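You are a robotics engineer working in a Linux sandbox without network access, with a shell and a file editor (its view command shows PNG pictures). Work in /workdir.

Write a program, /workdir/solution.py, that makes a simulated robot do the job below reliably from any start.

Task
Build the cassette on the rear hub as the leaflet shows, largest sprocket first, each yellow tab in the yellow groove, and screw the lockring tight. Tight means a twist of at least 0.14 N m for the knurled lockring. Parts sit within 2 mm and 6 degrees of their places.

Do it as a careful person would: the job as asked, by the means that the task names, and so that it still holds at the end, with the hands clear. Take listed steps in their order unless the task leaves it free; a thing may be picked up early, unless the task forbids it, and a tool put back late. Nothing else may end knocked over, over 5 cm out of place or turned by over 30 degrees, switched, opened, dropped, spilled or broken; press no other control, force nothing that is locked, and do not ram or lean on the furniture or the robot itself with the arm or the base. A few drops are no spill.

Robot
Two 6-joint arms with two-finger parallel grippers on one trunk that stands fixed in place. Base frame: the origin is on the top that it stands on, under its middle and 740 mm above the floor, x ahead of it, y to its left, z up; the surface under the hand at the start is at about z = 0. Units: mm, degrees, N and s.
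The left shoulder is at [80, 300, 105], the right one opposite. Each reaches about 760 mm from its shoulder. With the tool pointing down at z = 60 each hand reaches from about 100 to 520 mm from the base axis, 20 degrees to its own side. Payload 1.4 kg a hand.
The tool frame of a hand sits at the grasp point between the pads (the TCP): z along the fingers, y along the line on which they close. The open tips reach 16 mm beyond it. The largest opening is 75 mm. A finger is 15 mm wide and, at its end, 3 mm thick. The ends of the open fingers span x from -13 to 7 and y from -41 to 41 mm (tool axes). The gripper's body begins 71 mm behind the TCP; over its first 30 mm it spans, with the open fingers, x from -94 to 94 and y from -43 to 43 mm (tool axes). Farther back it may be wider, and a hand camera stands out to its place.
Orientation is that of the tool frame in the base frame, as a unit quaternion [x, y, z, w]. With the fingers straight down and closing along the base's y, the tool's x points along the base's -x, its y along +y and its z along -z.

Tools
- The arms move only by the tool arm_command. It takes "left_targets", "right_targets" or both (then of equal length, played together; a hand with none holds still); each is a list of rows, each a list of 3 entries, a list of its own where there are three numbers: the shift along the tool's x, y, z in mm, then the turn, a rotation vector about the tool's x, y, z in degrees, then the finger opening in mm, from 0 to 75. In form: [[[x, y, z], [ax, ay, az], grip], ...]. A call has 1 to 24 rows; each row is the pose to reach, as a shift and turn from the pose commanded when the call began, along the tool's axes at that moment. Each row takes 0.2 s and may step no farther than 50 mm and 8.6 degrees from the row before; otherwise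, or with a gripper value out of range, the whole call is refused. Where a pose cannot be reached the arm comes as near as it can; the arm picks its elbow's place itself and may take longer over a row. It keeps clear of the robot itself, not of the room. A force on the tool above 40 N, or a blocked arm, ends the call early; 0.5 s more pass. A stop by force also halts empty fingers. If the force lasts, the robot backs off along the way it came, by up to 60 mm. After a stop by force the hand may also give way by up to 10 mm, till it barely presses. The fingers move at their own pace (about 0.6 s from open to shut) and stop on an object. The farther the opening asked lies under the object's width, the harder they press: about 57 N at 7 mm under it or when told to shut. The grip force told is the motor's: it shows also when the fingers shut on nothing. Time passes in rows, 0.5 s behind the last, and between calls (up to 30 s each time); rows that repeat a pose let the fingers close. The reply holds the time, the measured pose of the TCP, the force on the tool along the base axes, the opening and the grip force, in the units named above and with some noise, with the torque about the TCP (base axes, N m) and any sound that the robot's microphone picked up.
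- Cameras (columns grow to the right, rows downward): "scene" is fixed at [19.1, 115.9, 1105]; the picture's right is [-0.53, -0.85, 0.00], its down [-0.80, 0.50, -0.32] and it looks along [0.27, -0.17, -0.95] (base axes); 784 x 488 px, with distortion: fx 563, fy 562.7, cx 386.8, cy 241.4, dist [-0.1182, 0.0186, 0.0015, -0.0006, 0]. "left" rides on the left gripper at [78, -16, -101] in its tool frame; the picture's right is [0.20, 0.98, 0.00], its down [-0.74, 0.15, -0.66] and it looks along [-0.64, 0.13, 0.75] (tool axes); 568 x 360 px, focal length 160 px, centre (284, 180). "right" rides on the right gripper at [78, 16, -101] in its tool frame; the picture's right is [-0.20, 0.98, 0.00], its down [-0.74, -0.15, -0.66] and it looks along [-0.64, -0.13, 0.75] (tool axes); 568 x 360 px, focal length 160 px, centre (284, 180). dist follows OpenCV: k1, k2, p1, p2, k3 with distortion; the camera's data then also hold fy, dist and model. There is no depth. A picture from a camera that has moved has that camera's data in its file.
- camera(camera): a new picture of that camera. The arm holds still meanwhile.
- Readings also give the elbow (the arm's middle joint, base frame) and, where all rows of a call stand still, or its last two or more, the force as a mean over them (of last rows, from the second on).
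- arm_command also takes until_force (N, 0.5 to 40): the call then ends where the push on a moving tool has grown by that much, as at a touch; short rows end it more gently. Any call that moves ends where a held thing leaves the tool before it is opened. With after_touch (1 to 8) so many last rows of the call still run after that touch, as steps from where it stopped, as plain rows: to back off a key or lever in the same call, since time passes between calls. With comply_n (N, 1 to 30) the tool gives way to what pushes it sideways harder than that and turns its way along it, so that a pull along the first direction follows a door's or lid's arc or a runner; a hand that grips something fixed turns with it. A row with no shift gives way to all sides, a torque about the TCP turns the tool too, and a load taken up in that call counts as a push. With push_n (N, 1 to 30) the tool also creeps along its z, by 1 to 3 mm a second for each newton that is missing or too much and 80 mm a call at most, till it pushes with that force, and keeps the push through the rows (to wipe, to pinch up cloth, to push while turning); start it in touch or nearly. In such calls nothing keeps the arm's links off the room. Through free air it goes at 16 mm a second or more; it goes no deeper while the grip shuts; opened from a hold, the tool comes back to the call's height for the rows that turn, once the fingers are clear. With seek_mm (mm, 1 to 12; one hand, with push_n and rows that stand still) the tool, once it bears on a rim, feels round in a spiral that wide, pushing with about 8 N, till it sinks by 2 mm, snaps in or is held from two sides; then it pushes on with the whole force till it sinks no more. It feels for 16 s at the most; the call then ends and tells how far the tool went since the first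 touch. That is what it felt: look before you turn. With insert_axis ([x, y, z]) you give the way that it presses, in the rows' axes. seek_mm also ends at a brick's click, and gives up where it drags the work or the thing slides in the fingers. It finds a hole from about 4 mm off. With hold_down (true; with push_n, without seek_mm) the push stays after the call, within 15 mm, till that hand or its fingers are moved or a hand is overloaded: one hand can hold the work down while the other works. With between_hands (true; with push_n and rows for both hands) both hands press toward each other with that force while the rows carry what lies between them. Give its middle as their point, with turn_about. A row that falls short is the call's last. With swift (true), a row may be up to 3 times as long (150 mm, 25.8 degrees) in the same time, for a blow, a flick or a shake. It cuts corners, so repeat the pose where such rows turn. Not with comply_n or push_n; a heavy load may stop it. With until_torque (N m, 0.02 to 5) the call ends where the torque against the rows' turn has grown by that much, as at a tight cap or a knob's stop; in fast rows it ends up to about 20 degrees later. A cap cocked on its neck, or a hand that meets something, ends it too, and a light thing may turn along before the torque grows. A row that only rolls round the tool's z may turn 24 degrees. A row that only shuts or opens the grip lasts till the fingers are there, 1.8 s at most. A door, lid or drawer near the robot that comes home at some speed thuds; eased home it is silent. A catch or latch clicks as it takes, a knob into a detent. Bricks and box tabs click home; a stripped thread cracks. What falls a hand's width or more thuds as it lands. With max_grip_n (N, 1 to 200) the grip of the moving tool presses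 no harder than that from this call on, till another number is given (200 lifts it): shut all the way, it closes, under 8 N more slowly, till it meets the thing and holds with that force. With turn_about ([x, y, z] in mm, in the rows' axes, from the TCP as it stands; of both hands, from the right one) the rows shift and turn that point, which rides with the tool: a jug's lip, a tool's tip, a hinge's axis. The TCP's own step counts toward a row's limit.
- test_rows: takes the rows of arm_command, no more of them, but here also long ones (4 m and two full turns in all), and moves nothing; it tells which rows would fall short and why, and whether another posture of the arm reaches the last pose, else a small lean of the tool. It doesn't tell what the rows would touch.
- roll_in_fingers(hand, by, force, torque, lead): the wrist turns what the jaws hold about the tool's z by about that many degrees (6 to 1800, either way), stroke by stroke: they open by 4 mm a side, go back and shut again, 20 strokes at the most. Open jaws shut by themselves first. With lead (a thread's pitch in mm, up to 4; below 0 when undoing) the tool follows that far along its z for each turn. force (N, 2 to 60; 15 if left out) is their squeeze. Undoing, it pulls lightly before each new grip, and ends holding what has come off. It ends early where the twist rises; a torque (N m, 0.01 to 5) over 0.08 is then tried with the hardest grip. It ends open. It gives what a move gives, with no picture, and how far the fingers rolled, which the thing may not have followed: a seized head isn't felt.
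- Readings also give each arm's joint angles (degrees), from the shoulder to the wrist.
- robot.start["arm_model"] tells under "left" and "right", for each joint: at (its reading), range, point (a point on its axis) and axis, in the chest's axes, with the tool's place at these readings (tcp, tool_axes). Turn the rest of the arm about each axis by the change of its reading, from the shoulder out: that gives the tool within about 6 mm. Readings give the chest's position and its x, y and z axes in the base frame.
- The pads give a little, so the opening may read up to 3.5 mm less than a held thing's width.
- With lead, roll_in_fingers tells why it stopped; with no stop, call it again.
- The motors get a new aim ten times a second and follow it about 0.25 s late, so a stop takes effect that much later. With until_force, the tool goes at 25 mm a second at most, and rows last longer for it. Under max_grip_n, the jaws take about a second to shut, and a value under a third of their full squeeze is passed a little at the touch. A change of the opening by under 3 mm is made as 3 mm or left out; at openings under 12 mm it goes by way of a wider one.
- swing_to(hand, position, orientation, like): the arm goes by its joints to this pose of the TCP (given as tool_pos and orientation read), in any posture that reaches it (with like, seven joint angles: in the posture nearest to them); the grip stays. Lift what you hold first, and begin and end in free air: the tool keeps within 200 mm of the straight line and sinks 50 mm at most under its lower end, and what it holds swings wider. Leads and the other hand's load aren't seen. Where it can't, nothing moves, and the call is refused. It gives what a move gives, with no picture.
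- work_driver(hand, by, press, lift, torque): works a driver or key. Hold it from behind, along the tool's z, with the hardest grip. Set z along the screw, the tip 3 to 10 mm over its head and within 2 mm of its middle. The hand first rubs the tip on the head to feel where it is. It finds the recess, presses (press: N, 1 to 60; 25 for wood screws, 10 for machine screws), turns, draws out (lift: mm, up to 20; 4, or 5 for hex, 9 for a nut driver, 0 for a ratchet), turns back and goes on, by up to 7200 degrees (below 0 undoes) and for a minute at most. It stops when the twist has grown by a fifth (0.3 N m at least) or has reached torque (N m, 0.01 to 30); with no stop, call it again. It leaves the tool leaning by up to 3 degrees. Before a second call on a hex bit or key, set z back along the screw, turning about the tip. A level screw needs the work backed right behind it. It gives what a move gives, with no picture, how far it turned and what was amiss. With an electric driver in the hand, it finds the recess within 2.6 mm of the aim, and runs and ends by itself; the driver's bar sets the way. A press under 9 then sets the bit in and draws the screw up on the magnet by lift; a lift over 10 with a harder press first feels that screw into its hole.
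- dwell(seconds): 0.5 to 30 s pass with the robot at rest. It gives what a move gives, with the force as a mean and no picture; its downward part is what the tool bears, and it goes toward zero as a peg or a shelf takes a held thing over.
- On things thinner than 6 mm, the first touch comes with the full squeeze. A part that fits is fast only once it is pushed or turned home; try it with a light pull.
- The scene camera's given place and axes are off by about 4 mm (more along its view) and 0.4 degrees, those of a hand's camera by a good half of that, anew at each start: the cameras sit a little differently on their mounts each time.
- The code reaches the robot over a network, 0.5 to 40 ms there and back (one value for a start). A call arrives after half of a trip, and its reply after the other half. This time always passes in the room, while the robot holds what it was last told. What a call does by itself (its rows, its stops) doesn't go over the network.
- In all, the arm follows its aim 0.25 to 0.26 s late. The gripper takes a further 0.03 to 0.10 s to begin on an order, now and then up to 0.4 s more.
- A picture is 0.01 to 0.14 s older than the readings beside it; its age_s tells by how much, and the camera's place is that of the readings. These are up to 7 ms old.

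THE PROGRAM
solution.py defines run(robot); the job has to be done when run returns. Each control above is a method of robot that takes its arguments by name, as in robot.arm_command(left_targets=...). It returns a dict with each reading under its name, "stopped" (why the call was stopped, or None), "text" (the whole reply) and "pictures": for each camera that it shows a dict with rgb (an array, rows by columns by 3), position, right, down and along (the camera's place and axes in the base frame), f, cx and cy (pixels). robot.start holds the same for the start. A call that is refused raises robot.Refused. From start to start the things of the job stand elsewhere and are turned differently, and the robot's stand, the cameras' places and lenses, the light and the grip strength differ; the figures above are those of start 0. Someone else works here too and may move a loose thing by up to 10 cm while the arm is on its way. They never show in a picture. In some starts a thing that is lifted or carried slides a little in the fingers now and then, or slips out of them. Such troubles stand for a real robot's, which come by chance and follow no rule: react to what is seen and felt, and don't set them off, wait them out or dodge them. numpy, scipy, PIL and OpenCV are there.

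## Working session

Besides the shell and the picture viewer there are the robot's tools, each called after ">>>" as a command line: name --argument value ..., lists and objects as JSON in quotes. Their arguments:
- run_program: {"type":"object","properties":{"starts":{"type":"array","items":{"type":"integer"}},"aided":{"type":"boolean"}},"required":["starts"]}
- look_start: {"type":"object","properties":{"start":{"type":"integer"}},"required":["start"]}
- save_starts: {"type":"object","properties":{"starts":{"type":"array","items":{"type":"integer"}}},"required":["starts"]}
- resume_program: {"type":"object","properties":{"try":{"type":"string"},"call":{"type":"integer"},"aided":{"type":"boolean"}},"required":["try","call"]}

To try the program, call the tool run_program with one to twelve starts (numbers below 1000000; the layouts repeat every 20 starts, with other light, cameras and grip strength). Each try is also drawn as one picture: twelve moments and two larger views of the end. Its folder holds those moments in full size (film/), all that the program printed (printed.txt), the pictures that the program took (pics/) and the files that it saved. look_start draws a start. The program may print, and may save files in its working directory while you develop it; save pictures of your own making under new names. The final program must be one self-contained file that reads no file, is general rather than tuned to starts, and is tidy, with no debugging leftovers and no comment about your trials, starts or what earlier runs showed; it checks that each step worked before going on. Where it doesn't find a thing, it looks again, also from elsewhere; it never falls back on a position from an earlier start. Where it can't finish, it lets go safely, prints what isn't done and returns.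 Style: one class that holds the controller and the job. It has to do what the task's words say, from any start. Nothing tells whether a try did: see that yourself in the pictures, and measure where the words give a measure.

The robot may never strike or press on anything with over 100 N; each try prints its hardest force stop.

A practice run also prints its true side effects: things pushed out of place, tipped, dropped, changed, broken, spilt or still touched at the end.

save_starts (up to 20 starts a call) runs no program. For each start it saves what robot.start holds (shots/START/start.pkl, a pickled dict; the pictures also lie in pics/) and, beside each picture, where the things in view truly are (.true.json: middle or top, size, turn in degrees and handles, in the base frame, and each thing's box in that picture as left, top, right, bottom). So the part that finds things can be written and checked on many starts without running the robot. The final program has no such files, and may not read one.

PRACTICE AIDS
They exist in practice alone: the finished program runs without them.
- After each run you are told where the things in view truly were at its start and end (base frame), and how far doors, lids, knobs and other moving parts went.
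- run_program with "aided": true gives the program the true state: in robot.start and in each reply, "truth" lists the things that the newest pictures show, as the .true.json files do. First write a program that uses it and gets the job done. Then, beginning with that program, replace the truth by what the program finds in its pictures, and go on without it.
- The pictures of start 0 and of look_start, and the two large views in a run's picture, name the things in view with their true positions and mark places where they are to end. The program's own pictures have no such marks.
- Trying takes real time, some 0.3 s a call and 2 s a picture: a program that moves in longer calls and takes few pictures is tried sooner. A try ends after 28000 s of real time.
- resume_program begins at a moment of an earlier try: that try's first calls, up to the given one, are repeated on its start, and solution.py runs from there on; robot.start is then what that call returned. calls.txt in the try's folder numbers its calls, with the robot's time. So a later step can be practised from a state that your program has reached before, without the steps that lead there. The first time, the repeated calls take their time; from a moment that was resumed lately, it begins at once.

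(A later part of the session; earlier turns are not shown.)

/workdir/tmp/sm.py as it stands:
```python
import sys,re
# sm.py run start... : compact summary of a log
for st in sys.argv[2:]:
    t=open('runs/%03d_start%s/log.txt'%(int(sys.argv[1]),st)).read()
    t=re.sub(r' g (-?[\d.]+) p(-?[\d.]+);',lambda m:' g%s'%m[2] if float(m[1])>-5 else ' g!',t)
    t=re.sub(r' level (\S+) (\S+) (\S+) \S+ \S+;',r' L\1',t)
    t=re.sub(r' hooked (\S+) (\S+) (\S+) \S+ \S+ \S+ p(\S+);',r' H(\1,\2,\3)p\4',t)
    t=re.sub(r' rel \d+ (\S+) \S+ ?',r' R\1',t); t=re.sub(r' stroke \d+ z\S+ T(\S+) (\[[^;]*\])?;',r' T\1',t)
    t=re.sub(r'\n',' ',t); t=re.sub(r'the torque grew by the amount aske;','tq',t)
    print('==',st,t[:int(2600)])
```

>>> run_program --starts '[120,121,122,123,124,125,126,129,131,133,137,138]' --aided true

```text
start 120: the program ran to its end; ended at 1233 s after 887 calls; force stops 0; side effects: none; picture: runs/056_start120/film.png
truly, at the start (base frame, mm): twenty eight tooth sprocket middle [425.0, 185.0, 17.0], turned -82.0 degrees; cassette spacer middle [226.0, 94.0, 17.0], turned -90.0 degrees; twenty six tooth sprocket middle [428.0, -448.0, 17.0], turned -104.0 degrees; cassette spacer middle [226.0, 19.0, 17.0], turned -90.0 degrees; twenty four tooth sprocket middle [435.0, 40.0, 17.0], turned -85.0 degrees; cassette spacer middle [226.0, -56.0, 17.0], turned -90.0 degrees; twenty two tooth sprocket middle [438.0, -310.0, 17.0], turned -73.0 degrees; cassette spacer middle [226.0, -131.0, 17.0], turned -90.0 degrees; twenty tooth sprocket middle [285.0, 200.0, 17.0], turned -99.0 degrees; cassette spacer middle [226.0, -206.0, 17.0], turned -90.0 degrees; eighteen tooth sprocket middle [295.0, -465.0, 17.0], turned -78.0 degrees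; cassette spacer middle [226.0, -281.0, 17.0], turned -90.0 degrees; sixteen tooth sprocket middle [310.0, 85.0, 17.0], turned -96.0 degrees; cassette spacer middle [226.0, -356.0, 17.0], turned -90.0 degrees; fourteen tooth sprocket middle [320.0, -358.0, 17.0], turned -106.0 degrees; twelve tooth sprocket middle [320.0, -8.0, 18.0], turned -80.0 degrees
truly, at the end (base frame, mm): twenty eight tooth sprocket middle [351.0, -130.0, 106.0], turned -90.0 degrees; twenty six tooth sprocket middle [351.0, -130.0, 110.0], turned -90.0 degrees; twenty four tooth sprocket middle [351.0, -130.0, 114.0], turned -90.0 degrees; twenty two tooth sprocket middle [351.0, -130.0, 119.0], turned -90.0 degrees; twenty tooth sprocket middle [351.0, -130.0, 123.0], turned -90.0 degrees; cassette spacer middle [351.0, -130.0, 125.0], turned -38.0 degrees; eighteen tooth sprocket middle [351.0, -130.0, 127.0], turned -90.0 degrees; cassette spacer middle [351.0, -130.0, 129.0], turned -29.0 degrees; sixteen tooth sprocket middle [351.0, -130.0, 131.0], turned -90.0 degrees; cassette spacer middle [351.0, -131.0, 133.0], turned -89.0 degrees; fourteen tooth sprocket middle [351.0, -130.0, 136.0], turned -90.0 degrees; twelve tooth sprocket middle [351.0, -130.0, 139.0], turned -90.0 degrees; knurled lockring middle [351.0, -130.0, 144.0], turned 118.0 degrees; rear hub middle [351.0, -130.0, 79.0], turned -90.0 degrees; cassette board middle [350.0, -130.0, 8.0], turned -90.0 degrees; green lead middle [286.0, -760.0, 3.0]
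unt aske; resync -0.2 0.2 -0.1 0.0 0.1 -0.7; stroke 2184 z8.4 T0.43 [];The cassette is built and the lockring is tight.

start 121: the program ran to its end; ended at 1251 s after 829 calls; force stops 0; side effects: none; picture: runs/056_start121/film.png
truly, at the start (base frame, mm): twenty eight tooth sprocket middle [425.0, 285.0, 17.0], turned -82.0 degrees; cassette spacer middle [226.0, 194.0, 17.0], turned -90.0 degrees; twenty six tooth sprocket middle [428.0, -348.0, 17.0], turned -104.0 degrees; cassette spacer middle [226.0, 119.0, 17.0], turned -90.0 degrees; twenty four tooth sprocket middle [435.0, 140.0, 17.0], turned -85.0 degrees; cassette spacer middle [226.0, 44.0, 17.0], turned -90.0 degrees; twenty two tooth sprocket middle [438.0, -210.0, 17.0], turned -73.0 degrees; cassette spacer middle [226.0, -31.0, 17.0], turned -90.0 degrees; twenty tooth sprocket middle [285.0, 300.0, 17.0], turned -99.0 degrees; cassette spacer middle [226.0, -106.0, 17.0], turned -90.0 degrees; eighteen tooth sprocket middle [295.0, -365.0, 17.0], turned -78.0 degrees; cassette spacer middle [226.0, -181.0, 17.0], turned -90.0 degrees; sixteen tooth sprocket middle [310.0, 185.0, 17.0], turned -96.0 degrees; cassette spacer middle [226.0, -256.0, 17.0], turned -90.0 degrees; fourteen tooth sprocket middle [320.0, -258.0, 17.0], turned -106.0 degrees; twelve tooth sprocket middle [320.0, 92.0, 18.0], turned -80.0 degrees
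truly, at the end (base frame, mm): twenty eight tooth sprocket middle [351.0, -30.0, 106.0], turned -90.0 degrees; twenty six tooth sprocket middle [351.0, -30.0, 110.0], turned -90.0 degrees; twenty four tooth sprocket middle [351.0, -30.0, 114.0], turned -90.0 degrees; twenty two tooth sprocket middle [351.0, -30.0, 119.0], turned -90.0 degrees; twenty tooth sprocket middle [351.0, -30.0, 123.0], turned -90.0 degrees; eighteen tooth sprocket middle [351.0, -30.0, 127.0], turned -90.0 degrees; sixteen tooth sprocket middle [351.0, -30.0, 131.0], turned -90.0 degrees; fourteen tooth sprocket middle [351.0, -30.0, 135.0], turned -90.0 degrees; twelve tooth sprocket middle [351.0, -30.0, 139.0], turned -90.0 degrees; knurled lockring middle [351.0, -30.0, 144.0], turned 114.0 degrees; green lead middle [286.0, -660.0, 3.0]; green plug middle [402.0, -630.0, 7.0], turned -90.0 degrees; green plug middle [402.0, -690.0, 7.0], turned -90.0 degrees; rear hub middle [351.0, -30.0, 79.0], turned -90.0 degrees; red lead middle [286.0, -784.0, 3.0]; red plug middle [402.0, -754.0, 7.0], turned -90.0 degrees
nt aske; resync -0.0 0.4 -0.7 0.6 -0.4 -0.6; stroke 2184 z8.3 T0.42 [];The cassette is built and the lockring is tight.

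start 122: the program ran to its end; ended at 1212 s after 829 calls; force stops 0; side effects: none; picture: runs/056_start122/film.png
truly, at the start (base frame, mm): twenty eight tooth sprocket middle [425.0, 335.0, 17.0], turned -82.0 degrees; cassette spacer middle [226.0, 244.0, 17.0], turned -90.0 degrees; twenty six tooth sprocket middle [428.0, -298.0, 17.0], turned -104.0 degrees; cassette spacer middle [226.0, 169.0, 17.0], turned -90.0 degrees; twenty four tooth sprocket middle [435.0, 190.0, 17.0], turned -85.0 degrees; cassette spacer middle [226.0, 94.0, 17.0], turned -90.0 degrees; twenty two tooth sprocket middle [438.0, -160.0, 17.0], turned -73.0 degrees; cassette spacer middle [226.0, 19.0, 17.0], turned -90.0 degrees; twenty tooth sprocket middle [285.0, 350.0, 17.0], turned -99.0 degrees; cassette spacer middle [226.0, -56.0, 17.0], turned -90.0 degrees; eighteen tooth sprocket middle [295.0, -315.0, 17.0], turned -78.0 degrees; cassette spacer middle [226.0, -131.0, 17.0], turned -90.0 degrees; sixteen tooth sprocket middle [310.0, 235.0, 17.0], turned -96.0 degrees; cassette spacer middle [226.0, -206.0, 17.0], turned -90.0 degrees; fourteen tooth sprocket middle [320.0, -208.0, 17.0], turned -106.0 degrees; twelve tooth sprocket middle [320.0, 142.0, 18.0], turned -80.0 degrees
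truly, at the end (base frame, mm): twenty eight tooth sprocket middle [351.0, 20.0, 106.0], turned -90.0 degrees; twenty six tooth sprocket middle [351.0, 20.0, 110.0], turned -90.0 degrees; twenty four tooth sprocket middle [351.0, 20.0, 114.0], turned -90.0 degrees; twenty two tooth sprocket middle [351.0, 20.0, 119.0], turned -90.0 degrees; twenty tooth sprocket middle [351.0, 20.0, 123.0], turned -90.0 degrees; eighteen tooth sprocket middle [351.0, 20.0, 127.0], turned -90.0 degrees; sixteen tooth sprocket middle [351.0, 20.0, 131.0], turned -90.0 degrees; fourteen tooth sprocket middle [351.0, 20.0, 136.0], turned -89.0 degrees; twelve tooth sprocket middle [351.0, 20.0, 139.0], turned -89.0 degrees; knurled lockring middle [351.0, 20.0, 144.0], turned -17.0 degrees; green lead middle [286.0, -610.0, 3.0]; green plug middle [402.0, -580.0, 7.0], turned -90.0 degrees; red lead middle [286.0, -734.0, 3.0]; red plug middle [402.0, -704.0, 7.0], turned -90.0 degrees; rear hub middle [351.0, 20.0, 79.0], turned -90.0 degrees; red plug middle [402.0, -764.0, 7.0], turned -90.0 degrees
unt aske; resync -0.2 0.0 0.2 -0.3 -0.3 0.5; stroke 2184 z8.4 T0.47 [];The cassette is built and the lockring is tight.

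start 123: the program ran to its end; ended at 1197 s after 853 calls; force stops 0; side effects: none; picture: runs/056_start123/film.png
truly, at the start (base frame, mm): twenty eight tooth sprocket middle [425.0, 185.0, 17.0], turned -82.0 degrees; cassette spacer middle [226.0, 94.0, 17.0], turned -90.0 degrees; twenty six tooth sprocket middle [428.0, -448.0, 17.0], turned -104.0 degrees; cassette spacer middle [226.0, 19.0, 17.0], turned -90.0 degrees; twenty four tooth sprocket middle [435.0, 40.0, 17.0], turned -85.0 degrees; cassette spacer middle [226.0, -56.0, 17.0], turned -90.0 degrees; twenty two tooth sprocket middle [438.0, -310.0, 17.0], turned -73.0 degrees; cassette spacer middle [226.0, -131.0, 17.0], turned -90.0 degrees; twenty tooth sprocket middle [285.0, 200.0, 17.0], turned -99.0 degrees; cassette spacer middle [226.0, -206.0, 17.0], turned -90.0 degrees; eighteen tooth sprocket middle [295.0, -465.0, 17.0], turned -78.0 degrees; cassette spacer middle [226.0, -281.0, 17.0], turned -90.0 degrees; sixteen tooth sprocket middle [310.0, 85.0, 17.0], turned -96.0 degrees; cassette spacer middle [226.0, -356.0, 17.0], turned -90.0 degrees; fourteen tooth sprocket middle [320.0, -358.0, 17.0], turned -106.0 degrees; twelve tooth sprocket middle [320.0, -8.0, 18.0], turned -80.0 degrees
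truly, at the end (base frame, mm): twenty eight tooth sprocket middle [351.0, -130.0, 106.0], turned -90.0 degrees; twenty six tooth sprocket middle [351.0, -130.0, 110.0], turned -90.0 degrees; twenty four tooth sprocket middle [351.0, -130.0, 114.0], turned -90.0 degrees; twenty two tooth sprocket middle [351.0, -130.0, 119.0], turned -90.0 degrees; twenty tooth sprocket middle [351.0, -130.0, 123.0], turned -90.0 degrees; cassette spacer middle [352.0, -130.0, 125.0], turned -39.0 degrees; eighteen tooth sprocket middle [351.0, -130.0, 127.0], turned -90.0 degrees; cassette spacer middle [351.0, -130.0, 129.0], turned -30.0 degrees; sixteen tooth sprocket middle [351.0, -130.0, 131.0], turned -90.0 degrees; cassette spacer middle [351.0, -131.0, 133.0], turned -90.0 degrees; fourteen tooth sprocket middle [351.0, -130.0, 136.0], turned -90.0 degrees; twelve tooth sprocket middle [351.0, -130.0, 139.0], turned -90.0 degrees; knurled lockring middle [351.0, -130.0, 144.0], turned 152.0 degrees; rear hub middle [351.0, -130.0, 79.0], turned -90.0 degrees; cassette board middle [350.0, -130.0, 8.0], turned -90.0 degrees; green lead middle [286.0, -760.0, 3.0]
unt aske; resync -0.1 0.0 0.2 -0.0 0.0 -0.7; stroke 2184 z8.7 T0.46 [];The cassette is built and the lockring is tight.

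start 124: the program ran to its end; ended at 1264 s after 883 calls; force stops 0; side effects: none; picture: runs/056_start124/film.png
truly, at the start (base frame, mm): twenty eight tooth sprocket middle [375.0, 285.0, 17.0], turned -82.0 degrees; cassette spacer middle [176.0, 194.0, 17.0], turned -90.0 degrees; twenty six tooth sprocket middle [378.0, -348.0, 17.0], turned -104.0 degrees; cassette spacer middle [176.0, 119.0, 17.0], turned -90.0 degrees; twenty four tooth sprocket middle [385.0, 140.0, 17.0], turned -85.0 degrees; cassette spacer middle [176.0, 44.0, 17.0], turned -90.0 degrees; twenty two tooth sprocket middle [388.0, -210.0, 17.0], turned -73.0 degrees; cassette spacer middle [176.0, -31.0, 17.0], turned -90.0 degrees; twenty tooth sprocket middle [235.0, 300.0, 17.0], turned -99.0 degrees; cassette spacer middle [176.0, -106.0, 17.0], turned -90.0 degrees; eighteen tooth sprocket middle [245.0, -365.0, 17.0], turned -78.0 degrees; cassette spacer middle [176.0, -181.0, 17.0], turned -90.0 degrees; sixteen tooth sprocket middle [260.0, 185.0, 17.0], turned -96.0 degrees; cassette spacer middle [176.0, -256.0, 17.0], turned -90.0 degrees; fourteen tooth sprocket middle [270.0, -258.0, 17.0], turned -106.0 degrees; twelve tooth sprocket middle [270.0, 92.0, 18.0], turned -80.0 degrees
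truly, at the end (base frame, mm): twenty eight tooth sprocket middle [301.0, -30.0, 106.0], turned -90.0 degrees; twenty six tooth sprocket middle [301.0, -30.0, 110.0], turned -90.0 degrees; twenty four tooth sprocket middle [301.0, -30.0, 114.0], turned -90.0 degrees; twenty two tooth sprocket middle [301.0, -30.0, 119.0], turned -90.0 degrees; twenty tooth sprocket middle [301.0, -30.0, 123.0], turned -90.0 degrees; eighteen tooth sprocket middle [301.0, -30.0, 127.0], turned -90.0 degrees; sixteen tooth sprocket middle [301.0, -30.0, 131.0], turned -90.0 degrees; fourteen tooth sprocket middle [301.0, -30.0, 136.0], turned -89.0 degrees; twelve tooth sprocket middle [301.0, -30.0, 139.0], turned -89.0 degrees; knurled lockring middle [301.0, -30.0, 144.0], turned 102.0 degrees; green plug middle [352.0, -630.0, 7.0], turned -90.0 degrees; green lead middle [236.0, -660.0, 3.0]; green plug middle [352.0, -690.0, 7.0], turned -90.0 degrees; rear hub middle [301.0, -30.0, 79.0], turned -90.0 degrees; cassette board middle [300.0, -30.0, 8.0], turned -90.0 degrees; red plug middle [352.0, -754.0, 7.0], turned -90.0 degrees
nt aske; resync -0.1 0.2 -0.1 0.2 -0.2 -0.9; stroke 2184 z8.8 T0.44 [];The cassette is built and the lockring is tight.

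start 125: the program ran to its end; ended at 1510 s after 1060 calls; force stops 0; side effects: none; picture: runs/056_start125/film.png
truly, at the start (base frame, mm): twenty eight tooth sprocket middle [425.0, 235.0, 17.0], turned -82.0 degrees; cassette spacer middle [226.0, 144.0, 17.0], turned -90.0 degrees; twenty six tooth sprocket middle [428.0, -398.0, 17.0], turned -104.0 degrees; cassette spacer middle [226.0, 69.0, 17.0], turned -90.0 degrees; twenty four tooth sprocket middle [435.0, 90.0, 17.0], turned -85.0 degrees; cassette spacer middle [226.0, -6.0, 17.0], turned -90.0 degrees; twenty two tooth sprocket middle [438.0, -260.0, 17.0], turned -73.0 degrees; cassette spacer middle [226.0, -81.0, 17.0], turned -90.0 degrees; twenty tooth sprocket middle [285.0, 250.0, 17.0], turned -99.0 degrees; cassette spacer middle [226.0, -156.0, 17.0], turned -90.0 degrees; eighteen tooth sprocket middle [295.0, -415.0, 17.0], turned -78.0 degrees; cassette spacer middle [226.0, -231.0, 17.0], turned -90.0 degrees; sixteen tooth sprocket middle [310.0, 135.0, 17.0], turned -96.0 degrees; cassette spacer middle [226.0, -306.0, 17.0], turned -90.0 degrees; fourteen tooth sprocket middle [320.0, -308.0, 17.0], turned -106.0 degrees; twelve tooth sprocket middle [320.0, 42.0, 18.0], turned -80.0 degrees
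truly, at the end (base frame, mm): twenty eight tooth sprocket middle [352.0, -80.0, 106.0], turned -90.0 degrees; twenty six tooth sprocket middle [352.0, -80.0, 110.0], turned -90.0 degrees; twenty four tooth sprocket middle [352.0, -80.0, 114.0], turned -90.0 degrees; twenty two tooth sprocket middle [352.0, -80.0, 119.0], turned -90.0 degrees; twenty tooth sprocket middle [352.0, -80.0, 123.0], turned -91.0 degrees; eighteen tooth sprocket middle [352.0, -80.0, 127.0], turned -90.0 degrees; cassette spacer middle [352.0, -81.0, 129.0], turned -42.0 degrees; sixteen tooth sprocket middle [352.0, -80.0, 131.0], turned -90.0 degrees; cassette spacer middle [353.0, -80.0, 133.0], turned -14.0 degrees; fourteen tooth sprocket middle [352.0, -80.0, 135.0], turned -90.0 degrees; twelve tooth sprocket middle [352.0, -80.0, 139.0], turned -90.0 degrees; knurled lockring middle [352.0, -80.0, 144.0], turned -47.0 degrees; green lead middle [286.0, -710.0, 3.0]; green plug middle [402.0, -680.0, 7.0], turned -90.0 degrees; rear hub middle [352.0, -80.0, 79.0], turned -90.0 degrees; cassette board middle [351.0, -80.0, 8.0], turned -90.0 degrees
mount aske; resync 0.1 0.1 0.4 -0.3 0.2 0.2; stroke 2184 z8.4 T0.43 [];The cassette is built and the lockring is tight.

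start 126: the program ran to its end; ended at 1403 s after 993 calls; force stops 0; side effects: none; picture: runs/056_start126/film.png
truly, at the start (base frame, mm): twenty eight tooth sprocket middle [425.0, 235.0, 17.0], turned -82.0 degrees; cassette spacer middle [226.0, 144.0, 17.0], turned -90.0 degrees; twenty six tooth sprocket middle [428.0, -398.0, 17.0], turned -104.0 degrees; cassette spacer middle [226.0, 69.0, 17.0], turned -90.0 degrees; twenty four tooth sprocket middle [435.0, 90.0, 17.0], turned -85.0 degrees; cassette spacer middle [226.0, -6.0, 17.0], turned -90.0 degrees; twenty two tooth sprocket middle [438.0, -260.0, 17.0], turned -73.0 degrees; cassette spacer middle [226.0, -81.0, 17.0], turned -90.0 degrees; twenty tooth sprocket middle [285.0, 250.0, 17.0], turned -99.0 degrees; cassette spacer middle [226.0, -156.0, 17.0], turned -90.0 degrees; eighteen tooth sprocket middle [295.0, -415.0, 17.0], turned -78.0 degrees; cassette spacer middle [226.0, -231.0, 17.0], turned -90.0 degrees; sixteen tooth sprocket middle [310.0, 135.0, 17.0], turned -96.0 degrees; cassette spacer middle [226.0, -306.0, 17.0], turned -90.0 degrees; fourteen tooth sprocket middle [320.0, -308.0, 17.0], turned -106.0 degrees; twelve tooth sprocket middle [320.0, 42.0, 18.0], turned -80.0 degrees
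truly, at the end (base frame, mm): twenty eight tooth sprocket middle [351.0, -80.0, 106.0], turned -90.0 degrees; twenty six tooth sprocket middle [351.0, -80.0, 110.0], turned -90.0 degrees; twenty four tooth sprocket middle [351.0, -81.0, 114.0], turned -91.0 degrees; twenty two tooth sprocket middle [351.0, -81.0, 119.0], turned -90.0 degrees; twenty tooth sprocket middle [351.0, -81.0, 123.0], turned -90.0 degrees; cassette spacer middle [351.0, -81.0, 125.0], turned -95.0 degrees; eighteen tooth sprocket middle [351.0, -81.0, 127.0], turned -90.0 degrees; cassette spacer middle [352.0, -81.0, 129.0], turned -44.0 degrees; sixteen tooth sprocket middle [351.0, -81.0, 131.0], turned -90.0 degrees; cassette spacer middle [352.0, -81.0, 133.0], turned -14.0 degrees; fourteen tooth sprocket middle [351.0, -81.0, 136.0], turned -90.0 degrees; twelve tooth sprocket middle [351.0, -81.0, 139.0], turned -90.0 degrees; knurled lockring middle [351.0, -81.0, 144.0], turned 107.0 degrees; green lead middle [286.0, -710.0, 3.0]; green plug middle [402.0, -680.0, 7.0], turned -90.0 degrees; rear hub middle [351.0, -81.0, 79.0], turned -90.0 degrees
ount aske; resync 0.1 0.2 -0.1 0.1 0.1 -0.6; stroke 2184 z8.4 T0.45 [];The cassette is built and the lockring is tight.

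start 129: the program ran to its end; ended at 1324 s after 924 calls; force stops 0; side effects: none; picture: runs/056_start129/film.png
truly, at the start (base frame, mm): twenty eight tooth sprocket middle [425.0, 285.0, 17.0], turned -82.0 degrees; cassette spacer middle [226.0, 194.0, 17.0], turned -90.0 degrees; twenty six tooth sprocket middle [428.0, -348.0, 17.0], turned -104.0 degrees; cassette spacer middle [226.0, 119.0, 17.0], turned -90.0 degrees; twenty four tooth sprocket middle [435.0, 140.0, 17.0], turned -85.0 degrees; cassette spacer middle [226.0, 44.0, 17.0], turned -90.0 degrees; twenty two tooth sprocket middle [438.0, -210.0, 17.0], turned -73.0 degrees; cassette spacer middle [226.0, -31.0, 17.0], turned -90.0 degrees; twenty tooth sprocket middle [285.0, 300.0, 17.0], turned -99.0 degrees; cassette spacer middle [226.0, -106.0, 17.0], turned -90.0 degrees; eighteen tooth sprocket middle [295.0, -365.0, 17.0], turned -78.0 degrees; cassette spacer middle [226.0, -181.0, 17.0], turned -90.0 degrees; sixteen tooth sprocket middle [310.0, 185.0, 17.0], turned -96.0 degrees; cassette spacer middle [226.0, -256.0, 17.0], turned -90.0 degrees; fourteen tooth sprocket middle [320.0, -258.0, 17.0], turned -106.0 degrees; twelve tooth sprocket middle [320.0, 92.0, 18.0], turned -80.0 degrees
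truly, at the end (base frame, mm): twenty eight tooth sprocket middle [351.0, -30.0, 106.0], turned -90.0 degrees; twenty six tooth sprocket middle [351.0, -30.0, 110.0], turned -90.0 degrees; twenty four tooth sprocket middle [351.0, -30.0, 114.0], turned -90.0 degrees; twenty two tooth sprocket middle [351.0, -30.0, 119.0], turned -90.0 degrees; twenty tooth sprocket middle [351.0, -30.0, 123.0], turned -90.0 degrees; eighteen tooth sprocket middle [352.0, -30.0, 127.0], turned -90.0 degrees; sixteen tooth sprocket middle [351.0, -30.0, 131.0], turned -90.0 degrees; fourteen tooth sprocket middle [352.0, -30.0, 136.0], turned -90.0 degrees; twelve tooth sprocket middle [352.0, -30.0, 139.0], turned -90.0 degrees; knurled lockring middle [351.0, -30.0, 144.0], turned -51.0 degrees; green lead middle [286.0, -660.0, 3.0]; green plug middle [402.0, -630.0, 7.0], turned -90.0 degrees; green plug middle [402.0, -690.0, 7.0], turned -90.0 degrees; rear hub middle [351.0, -30.0, 79.0], turned -90.0 degrees; red lead middle [286.0, -784.0, 3.0]; red plug middle [402.0, -754.0, 7.0], turned -90.0 degrees
t aske; resync -0.0 -0.1 0.3 -0.3 -0.3 -0.7; stroke 2184 z8.3 T0.43 [];The cassette is built and the lockring is tight.

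start 131: the program ran to its end; ended at 1368 s after 985 calls; force stops 0; side effects: none; picture: runs/056_start131/film.png
truly, at the start (base frame, mm): twenty eight tooth sprocket middle [425.0, 285.0, 17.0], turned -82.0 degrees; cassette spacer middle [226.0, 194.0, 17.0], turned -90.0 degrees; twenty six tooth sprocket middle [428.0, -348.0, 17.0], turned -104.0 degrees; cassette spacer middle [226.0, 119.0, 17.0], turned -90.0 degrees; twenty four tooth sprocket middle [435.0, 140.0, 17.0], turned -85.0 degrees; cassette spacer middle [226.0, 44.0, 17.0], turned -90.0 degrees; twenty two tooth sprocket middle [438.0, -210.0, 17.0], turned -73.0 degrees; cassette spacer middle [226.0, -31.0, 17.0], turned -90.0 degrees; twenty tooth sprocket middle [285.0, 300.0, 17.0], turned -99.0 degrees; cassette spacer middle [226.0, -106.0, 17.0], turned -90.0 degrees; eighteen tooth sprocket middle [295.0, -365.0, 17.0], turned -78.0 degrees; cassette spacer middle [226.0, -181.0, 17.0], turned -90.0 degrees; sixteen tooth sprocket middle [310.0, 185.0, 17.0], turned -96.0 degrees; cassette spacer middle [226.0, -256.0, 17.0], turned -90.0 degrees; fourteen tooth sprocket middle [320.0, -258.0, 17.0], turned -106.0 degrees; twelve tooth sprocket middle [320.0, 92.0, 18.0], turned -80.0 degrees
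truly, at the end (base frame, mm): twenty eight tooth sprocket middle [351.0, -30.0, 106.0], turned -90.0 degrees; twenty six tooth sprocket middle [351.0, -30.0, 110.0], turned -90.0 degrees; twenty four tooth sprocket middle [351.0, -30.0, 114.0], turned -90.0 degrees; twenty two tooth sprocket middle [351.0, -30.0, 119.0], turned -90.0 degrees; twenty tooth sprocket middle [351.0, -30.0, 123.0], turned -90.0 degrees; eighteen tooth sprocket middle [351.0, -30.0, 127.0], turned -90.0 degrees; sixteen tooth sprocket middle [351.0, -30.0, 131.0], turned -90.0 degrees; fourteen tooth sprocket middle [351.0, -30.0, 136.0], turned -90.0 degrees; twelve tooth sprocket middle [351.0, -30.0, 139.0], turned -90.0 degrees; knurled lockring middle [351.0, -30.0, 144.0], turned -171.0 degrees; green lead middle [286.0, -660.0, 3.0]; green plug middle [402.0, -630.0, 7.0], turned -90.0 degrees; green plug middle [402.0, -690.0, 7.0], turned -90.0 degrees; rear hub middle [351.0, -30.0, 79.0], turned -90.0 degrees; cassette board middle [350.0, -30.0, 8.0], turned -90.0 degrees; red plug middle [402.0, -754.0, 7.0], turned -90.0 degrees
2016 z9.0 T0.19 ; stroke 2100 z8.8 T0.36 []; stroke 2184 z8.5 T0.43 [];The cassette is built and the lockring is tight.

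start 133: the program ran to its end; ended at 1576 s after 1123 calls; force stops 0; side effects: none; picture: runs/056_start133/film.png
truly, at the start (base frame, mm): twenty eight tooth sprocket middle [375.0, 135.0, 17.0], turned -82.0 degrees; twenty six tooth sprocket middle [378.0, -498.0, 17.0], turned -104.0 degrees; twenty four tooth sprocket middle [385.0, -10.0, 17.0], turned -85.0 degrees; cassette spacer middle [176.0, -106.0, 17.0], turned -90.0 degrees; twenty two tooth sprocket middle [388.0, -360.0, 17.0], turned -73.0 degrees; cassette spacer middle [176.0, -181.0, 17.0], turned -90.0 degrees; cassette spacer middle [176.0, -256.0, 17.0], turned -90.0 degrees; eighteen tooth sprocket middle [245.0, -515.0, 17.0], turned -78.0 degrees; cassette spacer middle [176.0, -331.0, 17.0], turned -90.0 degrees; sixteen tooth sprocket middle [260.0, 35.0, 17.0], turned -96.0 degrees; cassette spacer middle [176.0, -406.0, 17.0], turned -90.0 degrees; fourteen tooth sprocket middle [270.0, -408.0, 17.0], turned -106.0 degrees; twelve tooth sprocket middle [270.0, -58.0, 18.0], turned -80.0 degrees; knurled lockring middle [241.0, -278.0, 15.0], turned -83.0 degrees; rear hub middle [300.0, -180.0, 79.0], turned -90.0 degrees; cassette board middle [300.0, -180.0, 8.0], turned -90.0 degrees
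truly, at the end (base frame, mm): twenty eight tooth sprocket middle [302.0, -180.0, 106.0], turned -90.0 degrees; cassette spacer middle [302.0, -181.0, 108.0], turned -101.0 degrees; twenty six tooth sprocket middle [302.0, -180.0, 110.0], turned -90.0 degrees; cassette spacer middle [302.0, -181.0, 112.0], turned -103.0 degrees; twenty four tooth sprocket middle [302.0, -180.0, 114.0], turned -90.0 degrees; cassette spacer middle [302.0, -181.0, 117.0], turned -105.0 degrees; twenty two tooth sprocket middle [302.0, -180.0, 119.0], turned -91.0 degrees; cassette spacer middle [302.0, -181.0, 121.0], turned -75.0 degrees; twenty tooth sprocket middle [302.0, -180.0, 123.0], turned -90.0 degrees; eighteen tooth sprocket middle [302.0, -180.0, 127.0], turned -90.0 degrees; cassette spacer middle [303.0, -180.0, 129.0], turned -5.0 degrees; sixteen tooth sprocket middle [302.0, -180.0, 131.0], turned -90.0 degrees; cassette spacer middle [302.0, -181.0, 133.0], turned -75.0 degrees; fourteen tooth sprocket middle [302.0, -180.0, 136.0], turned -89.0 degrees; twelve tooth sprocket middle [302.0, -180.0, 139.0], turned -89.0 degrees; knurled lockring middle [302.0, -180.0, 144.0], turned -12.0 degrees
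nt aske; stroke 2268 z8.8 T0.47 [];The cassette is built and the lockring is tight.
 resync -0.0 -0.1 0.0 -0.1 0.1 -0.7;

start 137: the program ran to its end; ended at 1236 s after 836 calls; force stops 0; side effects: none; picture: runs/056_start137/film.png
truly, at the start (base frame, mm): twenty eight tooth sprocket middle [425.0, 285.0, 17.0], turned -82.0 degrees; cassette spacer middle [226.0, 194.0, 17.0], turned -90.0 degrees; twenty six tooth sprocket middle [428.0, -348.0, 17.0], turned -104.0 degrees; cassette spacer middle [226.0, 119.0, 17.0], turned -90.0 degrees; twenty four tooth sprocket middle [435.0, 140.0, 17.0], turned -85.0 degrees; cassette spacer middle [226.0, 44.0, 17.0], turned -90.0 degrees; twenty two tooth sprocket middle [438.0, -210.0, 17.0], turned -73.0 degrees; cassette spacer middle [226.0, -31.0, 17.0], turned -90.0 degrees; twenty tooth sprocket middle [285.0, 300.0, 17.0], turned -99.0 degrees; cassette spacer middle [226.0, -106.0, 17.0], turned -90.0 degrees; eighteen tooth sprocket middle [295.0, -365.0, 17.0], turned -78.0 degrees; cassette spacer middle [226.0, -181.0, 17.0], turned -90.0 degrees; sixteen tooth sprocket middle [310.0, 185.0, 17.0], turned -96.0 degrees; cassette spacer middle [226.0, -256.0, 17.0], turned -90.0 degrees; fourteen tooth sprocket middle [320.0, -258.0, 17.0], turned -106.0 degrees; twelve tooth sprocket middle [320.0, 92.0, 18.0], turned -80.0 degrees
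truly, at the end (base frame, mm): twenty eight tooth sprocket middle [351.0, -30.0, 106.0], turned -90.0 degrees; twenty six tooth sprocket middle [351.0, -30.0, 110.0], turned -90.0 degrees; twenty four tooth sprocket middle [351.0, -30.0, 114.0], turned -90.0 degrees; twenty two tooth sprocket middle [351.0, -30.0, 119.0], turned -90.0 degrees; twenty tooth sprocket middle [351.0, -30.0, 123.0], turned -90.0 degrees; eighteen tooth sprocket middle [351.0, -30.0, 127.0], turned -90.0 degrees; sixteen tooth sprocket middle [351.0, -30.0, 131.0], turned -90.0 degrees; fourteen tooth sprocket middle [351.0, -30.0, 136.0], turned -89.0 degrees; twelve tooth sprocket middle [351.0, -30.0, 139.0], turned -89.0 degrees; knurled lockring middle [351.0, -30.0, 144.0], turned -18.0 degrees; green lead middle [286.0, -660.0, 3.0]; green plug middle [402.0, -630.0, 7.0], turned -90.0 degrees; green plug middle [402.0, -690.0, 7.0], turned -90.0 degrees; rear hub middle [351.0, -30.0, 79.0], turned -90.0 degrees; red lead middle [286.0, -784.0, 3.0]; cassette board middle [350.0, -30.0, 8.0], turned -90.0 degrees
nt aske; resync -0.0 -0.1 0.8 -0.8 0.1 -0.4; stroke 2184 z8.3 T0.45 [];The cassette is built and the lockring is tight.

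start 138: the program ran to its end; ended at 1393 s after 991 calls; force stops 0; side effects: none; picture: runs/056_start138/film.png
truly, at the start (base frame, mm): twenty eight tooth sprocket middle [375.0, 285.0, 17.0], turned -82.0 degrees; cassette spacer middle [176.0, 194.0, 17.0], turned -90.0 degrees; twenty six tooth sprocket middle [378.0, -348.0, 17.0], turned -104.0 degrees; cassette spacer middle [176.0, 119.0, 17.0], turned -90.0 degrees; twenty four tooth sprocket middle [385.0, 140.0, 17.0], turned -85.0 degrees; cassette spacer middle [176.0, 44.0, 17.0], turned -90.0 degrees; twenty two tooth sprocket middle [388.0, -210.0, 17.0], turned -73.0 degrees; cassette spacer middle [176.0, -31.0, 17.0], turned -90.0 degrees; twenty tooth sprocket middle [235.0, 300.0, 17.0], turned -99.0 degrees; cassette spacer middle [176.0, -106.0, 17.0], turned -90.0 degrees; eighteen tooth sprocket middle [245.0, -365.0, 17.0], turned -78.0 degrees; cassette spacer middle [176.0, -181.0, 17.0], turned -90.0 degrees; sixteen tooth sprocket middle [260.0, 185.0, 17.0], turned -96.0 degrees; cassette spacer middle [176.0, -256.0, 17.0], turned -90.0 degrees; fourteen tooth sprocket middle [270.0, -258.0, 17.0], turned -106.0 degrees; twelve tooth sprocket middle [270.0, 92.0, 18.0], turned -80.0 degrees
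truly, at the end (base frame, mm): twenty eight tooth sprocket middle [302.0, -31.0, 106.0], turned -90.0 degrees; twenty six tooth sprocket middle [302.0, -30.0, 110.0], turned -90.0 degrees; twenty four tooth sprocket middle [302.0, -31.0, 114.0], turned -90.0 degrees; twenty two tooth sprocket middle [302.0, -30.0, 119.0], turned -90.0 degrees; twenty tooth sprocket middle [302.0, -31.0, 123.0], turned -90.0 degrees; eighteen tooth sprocket middle [302.0, -30.0, 127.0], turned -90.0 degrees; sixteen tooth sprocket middle [302.0, -31.0, 131.0], turned -90.0 degrees; fourteen tooth sprocket middle [302.0, -30.0, 136.0], turned -90.0 degrees; twelve tooth sprocket middle [302.0, -30.0, 139.0], turned -90.0 degrees; knurled lockring middle [302.0, -30.0, 144.0], turned 90.0 degrees; green lead middle [236.0, -660.0, 3.0]; green plug middle [352.0, -630.0, 7.0], turned -90.0 degrees; green plug middle [352.0, -690.0, 7.0], turned -90.0 degrees; red plug middle [352.0, -754.0, 7.0], turned -90.0 degrees; rear hub middle [302.0, -30.0, 79.0], turned -90.0 degrees; red lead middle [236.0, -784.0, 3.0]
nt aske; resync -0.0 0.4 0.0 -0.1 -0.4 -0.4; stroke 2184 z8.4 T0.46 [];The cassette is built and the lockring is tight.
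```

```bash
cd /workdir; cp src/job.py old/job_056.py; cp src/vis.py old/vis_056.py; sed -i 's/t\[:int(2600)\]/t[:4200]/' tmp/sm.py; python tmp/sm.py 56 120 121 122 123 124 125 | sed 's/ resync[^;]*;/ rs/g; s/ STOP [0-9]* tq/ tq/g'
```

```text
== 120 #31 28 l32,20; g2.0 L-0.6 H(-0.6,0.2,0.4)p1.8 R0.81 #65 sp r14,40; g3.0 H(0.0,-0.3,-5.3)p3.4 R0.95 #103 26 r14,-60; g2.3 g0.4 g1.7 L1.3 L-0.4 H(-0.4,0.2,1.7)p1.7 R0.61  other 0.46 0.1 -0.4 -29.5 -0.0 -0.1 0.2;#176 sp r14,40; g2.6 H(-0.0,0.1,-5.7)p2.8 R0.99 #202 24 r22,100; g! g1.2 g1.8 L-0.4 L-6.7 H(-6.7,-0.6,2.9)p1.4 L-0.3 H(-0.3,-0.0,1.2)p1.5 R0.73 #293 sp r14,40; g2.4 H(0.0,0.0,-4.9)p2.6 R0.99 #319 22 r14,-60; g1.8 L-0.3 H(-0.3,0.2,0.9)p2.3 R0.63  other 0.45 -0.0 0.1 -20.8 -0.1 -0.1 0.1;#350 sp r20,10; g2.4 H(-0.1,-0.1,-4.9)p2.5 R0.97 #378 20 r26,-20; g0.2 g1.5 L1.5 L0.4 H(0.4,0.3,0.1)p1.0 R0.87 #446 sp r14,-20; g2.2 H(0.3,-0.1,-4.8)p2.4 R0.87 #477 18 r14,-60; g1.7 L-0.2 H(-0.2,-0.0,0.5)p1.6 R0.60  other 0.49 0.0 -0.2 -12.7 -0.0 -0.5 0.3;#508 sp r14,-30; g2.3 H(-0.2,0.2,-3.2)p2.5 R0.87 #539 16 r14,30; g2.6 L-0.1 H(-0.2,0.1,-5.6)p2.6 R0.53  other 0.41 -2.5 -4.6 -1.2 14.8 -4.3 13.4;#568 sp r14,30; g2.8 H(-0.9,-0.0,-4.8)p3.0 R0.77 #598 14 r14,20; g2.2 L0.9 L0.5 L-0.2 H(0.0,0.1,-4.4)p3.1 R0.56  other 0.44 1.2 -0.0 -1.4 -3.1 1.2 0.7;#633 12 r14,20; g-0.9 g0.0 L-0.2 H(-1.4,0.3,-3.0)p0.6 R0.67 #679 lo r14,0; g-0.3 R0.97TRUE [] want 149.8  strokes 84 14; T0.15 T0.15 T0.23 tq rs T0.43The cassette is built and the lockring is tight. 
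== 121 #46 28 l16,20; g1.9 L-0.3 H(-0.3,-0.1,0.7)p1.7 R0.90 #79 sp l16,-10; g2.1 H(0.2,-0.1,-9.7)p2.1 R0.95 #108 26 r14,-20; g2.0 L-0.0 H(-0.0,0.1,1.5)p2.0 R0.74 #143 sp l16,-40; g2.6 H(-0.0,0.3,-6.6)p2.8 R0.97 #173 24 l16,20; g1.6 L0.0 H(0.0,-0.1,0.3)p1.4 R0.60  other 0.44 -0.1 0.2 -25.3 -0.1 -0.5 0.2;#216 sp r14,40; g2.7 H(-0.4,-0.1,-8.8)p3.2 R0.93 #247 22 r14,-20; g1.9 L-0.0 H(-0.0,0.4,1.3)p1.8 R0.72 #283 sp r20,10; g2.5 H(-0.5,-0.1,-6.9)p2.6 R0.95 #309 20 l16,20; g1.7 L-0.1 H(-0.1,-0.6,1.4)p2.2 R0.63  other 0.44 1.1 -1.7 -14.6 1.3 -1.6 -1.9;#349 sp r14,40; g2.8 H(0.7,-0.4,-6.4)p4.8 R0.90 #379 18 r14,60; g1.7 L-0.4 H(-0.4,0.1,1.1)p1.7 R0.61  other 0.50 0.5 -0.1 -10.2 3.9 -0.3 -1.4;#413 sp r14,30; g2.9 H(0.3,-0.2,-3.9)p3.3 R0.93 #445 16 l16,-20; g2.3 L1.8 L-0.3 H(-0.4,-0.4,-8.8)p3.2 R0.48  other 0.38 1.6 -0.7 -3.9 2.1 3.1 -0.3;#482 sp r14,-20; g1.9 H(-0.3,0.2,-3.5)p1.7 R0.85 #510 14 r14,30; g2.3 L-1.4 H(-1.9,0.8,-0.7)p2.1 L-5.7 H(-2.2,1.4,-0.7)p3.1 L-0.9 H(-0.5,-0.2,-3.8)p3.2 R0.76 #569 12 l16,-20; g0.5 L1.0 L-0.4 H(-0.2,-0.2,-3.2)p0.7 R0.71 #602 lo r14,0; g-0.7 R0.95TRUE [] want 149.8  strokes 84 14; T0.14 T0.19 T0.10 T0.19 T0.14 tq rs T0.42The cassette is built and the lockring is tight. 
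== 122 #42 28 l14,20; g2.2 L-0.6 H(-0.6,-0.7,2.0)p2.1 R0.93TRUE [([350.0, 20.0, 109.0], -90.0, 8)] want 106.0  R0.91 #79 sp l14,10; g2.4 H(0.1,-0.0,-2.6)p2.5 R1.00 #109 26 r14,-20; g2.5 g0.3 g2.1 L-0.1 H(-0.1,0.5,1.4)p1.9 R0.87 #181 sp l14,-40; g2.5 H(0.6,0.4,-3.4)p2.4 R1.00 #212 24 l14,20; g1.5 L0.0 H(0.0,-0.1,0.8)p1.3 R0.80 #254 sp l14,-40; g2.2 H(-0.4,0.3,-5.0)p2.6 R1.00 #282 22 r14,-20; g1.8 L-0.1 H(-0.1,0.6,1.0)p1.8 R0.81 #314 sp l20,-10; g3.0 H(0.1,0.1,-7.2)p3.1 R1.00 #354 20 l14,-60; g1.9 L-0.4 H(-0.4,0.2,1.5)p2.0 R0.77 #386 sp r16,40; g2.8 H(-0.0,-0.1,-5.3)p3.0 R0.99 #413 18 r14,-20; g1.5 L-0.2 H(-0.2,-0.1,0.2)p1.2 R0.74 #441 sp r14,40; g2.6 H(0.0,-0.1,-8.9)p2.8 R0.99 #469 16 l14,-20; g2.8 L1.7 L-0.1 H(-0.3,-0.2,-7.1)p2.9 R0.65 #502 sp r14,10; g1.9 H(0.3,-0.2,-5.1)p2.2 R0.92 #534 14 r14,30; g2.5 L1.5 L-5.9 H(-1.9,-0.8,-0.5)p3.5 L1.6 L-0.0 H(0.2,0.1,-3.4)p4.1 R0.76 #591 12 l18,-10; g0.2 L1.1 L-0.5 H(-0.4,-0.3,-2.6)p0.5 R0.80 #630 lo r16,10; g-0.4 R0.96TRUE [] want 149.8  strokes 84 16; T0.18 T0.21 T0.14 T0.22 tq rs T0.47The cassette is built and the lockring is tight. 
== 123 #38 28 l34,20; g2.1 L-0.3 H(-0.3,0.2,0.7)p1.7 R0.87 #71 sp r14,40; g2.6 H(0.3,-0.2,-5.0)p2.7 R1.00 #108 26 r14,-60; g1.7 L1.2 L-0.5 H(-0.5,-0.2,1.4)p2.0 R0.67 #141 sp r14,40; g2.2 H(0.2,-0.0,-5.7)p2.3 R1.00 #171 24 r20,100; g0.9 g0.9 g0.6Trouble: the grip was not good. #223 24 r20,100; g1.6 L0.0 L-6.2 H(-6.2,-0.3,2.9)p1.3 L-0.3 H(-0.3,0.4,1.0)p1.2 R0.77 #277 sp r14,40; g2.4 H(0.4,-0.2,-5.3)p2.5 R0.97 #310 22 r14,-60; g1.8 L-0.2 H(-0.2,-0.4,1.0)p2.3 R0.73 #341 sp r20,10; g2.3 H(0.2,-0.2,-5.1)p2.6 R0.99 #373 20 r26,-20; g0.9 g2.0 L0.3 H(0.3,0.1,1.0)p1.9 R0.87 #416 sp r14,-20; g2.2 H(0.0,0.1,-5.1)p2.2 R0.96 #445 18 r14,-60; g1.3 L-0.4 H(-0.4,-0.1,0.7)p1.6 R0.75 #476 sp r14,-30; g1.8 H(-0.5,0.3,-4.1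)p1.9 R0.95 #510 16 r14,30; g3.0 L1.2 L0.7 L-0.4 H(-0.3,0.5,-6.1)p3.4 R0.66 #548 sp r14,30; g2.5 H(-0.3,-0.0,-3.8)p2.7 R0.87 #573 14 r14,20; g2.5 L1.3 L1.3 L-0.3 H(-0.2,0.4,-3.8)p3.4 R0.67 #607 12 r14,20; g-2.2 g-1.7 g-0.2 L-1.9 H(-1.6,0.5,-3.0)p0.2 R0.73 #656 lo r14,0; g-0.2 R0.93TRUE [] want 149.8  strokes 84 14; T0.24 T0.24 tq rs T0.46The cassette is built and the lockring is tight. 
== 124 #31 28 l14,20; g2.3 g1.4 L-0.3 H(-0.3,0.1,0.1)p1.1 R0.93 #82 sp l14,0; g2.3 H(0.0,-0.2,-4.8)p2.4 R0.96 #119 26 r14,-20; g2.2 L-0.5 H(-0.5,0.3,1.8)p2.4 R0.77 #155 sp l14,-40; g2.1 H(0.1,-0.1,-7.5)p2.2 R0.99 #184 24 l14,20; g1.5 L-0.1 H(-0.1,-0.1,0.4)p1.4 R0.70 #213 sp l14,-40; g2.2 H(0.2,0.0,-5.5)p2.4 R0.97 #247 22 r14,-20; g2.0 L-0.0 H(-0.0,-0.1,1.1)p2.0 R0.71 #288 sp r20,10; g1.9 H(-0.2,-0.2,-7.0)p2.1 R1.00 #320 20 l14,20; g1.5 L0.0 H(0.0,0.2,0.1)p1.1 R0.66 #353 sp r14,40; g2.7 H(0.1,0.2,-4.8)p2.9 R0.99 #384 18 r14,-20; g1.7 L-0.0 H(-0.0,0.1,0.8)p1.7 R0.68 #412 sp r14,10; g2.6 H(-0.2,0.2,-3.9)p2.8 R0.99 #440 16 l14,-20; g2.3 L1.3 L-6.7 H(-6.5,-3.3,-0.0)p2.7 L1.4 L0.1 H(-0.2,-0.2,-7.2)p2.7 R0.46  other 0.37 -0.9 -1.3 -1.0 15.2 0.2 2.5;#498 sp r10,-30; g2.8 H(-0.7,0.2,-4.0)p2.9 R0.87 #526 14 r14,20; g2.7 L0.9 L-0.3 H(0.1,0.1,-3.8)p3.6 R0.63  other 0.51 1.1 0.3 -2.7 0.2 -0.4 0.2;#559 12 l14,-20; g-0.2 L0.3 H(-0.7,-0.3,-3.5)p0.2 R0.67 #593 lo r14,-70; g-2.4 g0.7 g1.9 spotted 162 195.5 -155.5 13.0 y82 t2 [];#663 lo r14,-10; g-0.1Trouble: the hub was not where it had been seen.  spotted 171 290.1 -36.2 76.8 y269 t2 []; spotted 172 288.2 -161.1 17.4 y90 t0 [];#696 lo r14,-20; g-0.0 R0.96TRUE [] want 149.8  strokes 84 14; T0.21 T0.17 tq rs T0.44The cassette is built and the lockring is tight. 
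== 125 #38 28 l24,20; g2.1 L-0.5 L-7.1 H(-7.1,-4.7,7.1)p2.2 L-0.1 L-7.6 H(-7.6,-2.0,6.9)p2.2 L-0.3 H(-0.3,-0.4,5.4)p2.3 L-0.6 L-4.4 H(-4.4,-0.9,6.2)p2.3Trouble: its teeth did not mesh.  spotted 27 422.8 225.9 16.9 y-83 t0 [('420.0 233.0 17.0', -81.0, 0)];#121 28 l26,20; g1.6 L-0.5 H(-0.5,0.0,0.3)p1.2 R0.84 #157 sp r14,40; g2.2 H(2.3,-0.6,-4.8)p5.9 H(2.5,-0.6,-6.7)p4.9 H(2.8,-0.6,-6.8)p6.1 H(3.0,-0.6,-6.1)p5.3Trouble: its teeth did not mesh.  spotted 50 229.0 144.5 17.3 y90 t0 [('229.0 147.0 17.0', -91.0, 0)];#235 sp r14,30; g2.4 H(0.9,-0.0,-5.7)p2.5 R0.99 #271 26 r14,-60; g1.9 L1.1 L-0.3 H(-0.3,-0.1,1.2)p1.9 R0.64  other 0.47 0.3 0.0 -29.3 -0.1 0.1 0.4;#312 sp r14,40; g2.7 H(0.1,0.1,-6.4)p3.2 R0.99 #342 24 l24,20; g2.0 L0.6 L-6.8 H(-6.8,-1.5,3.0)p1.7 L0.1 H(0.1,0.2,0.6)p1.6 R0.75 #388 sp r14,40; g2.2 H(1.4,-0.5,-5.7)p4.2 R0.96 #420 22 r14,-60; g2.4 g2.1 L-0.2 H(-0.2,0.0,0.6)p2.1 R0.66 #474 sp r20,10; g1.8 H(0.2,-0.1,-5.3)p2.0 R0.97 #506 20 l24,20; g1.8 STOP 524 the held thing left the tool; the ;Trouble: it slipped out of the fingers.  rs spotted 119 299.7 250.4 16.9 y262 t0 [('297.0 255.0 17.0', -97.0, 0)];#528 20 l24,20; g1.9 L0.1 H(0.1,-0.4,1.0)p2.0 R0.79 #563 sp r14,40; g2.0 H(-0.4,0.2,-5.8)p3.0 R0.95 #591 18 r14,-60; g1.9 L-0.5 H(-0.5,-0.2,0.6)p2.2 R0.64  other 0.54 0.1 0.2 -12.3 -0.3 0.3 0.3;#621 sp r14,-10; g2.1 H(-0.2,-0.2,-5.5)p2.2 R0.86 #653 16 r16,60;Trouble: it was not where it had been seen.  spotted 156 308.6 130.4 16.9 y262 t0 [('308.0 136.0 17.0', -97.0, 0)];#667 16 r16,40; g2.3 L1.7 L1.1 L-3.4 H(-3.8,-2.1,0.6)p2.2 L1.3 L-0.3 H(0.3,0.2,-8.2)p2.3 R0.59  other 0.44 0.4 -0.2 -7.8 -0.9 1.1 0.0;#727 sp r14,-40; g2.6 H(-0.8,0.0,-5.0)p2.7 R0.79 #757 14 r14,20; g2.2 L1.5 L0.8 L-2.2 H(-3.0,0.3,0.1)p2.6 L1.9 L-0.1 H(-0.1,0.0,-4.6)p3.3 R0.62  other 0.52 1.2 -0.2 -2.9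 0.4 -0.6 0.6;#807 12 r14,20; g-0.2 L0.1 H(-1.0,0.4,-3.4)p0.4 R0.69 #842 lo r30,50; g-0.8 R0.73TRUE [] want 149.8  strokes 84 14; T0.21 T0.23 T0.17 T0.14 tq rs T0.43The cassette is built and the lockring is tight. 
```

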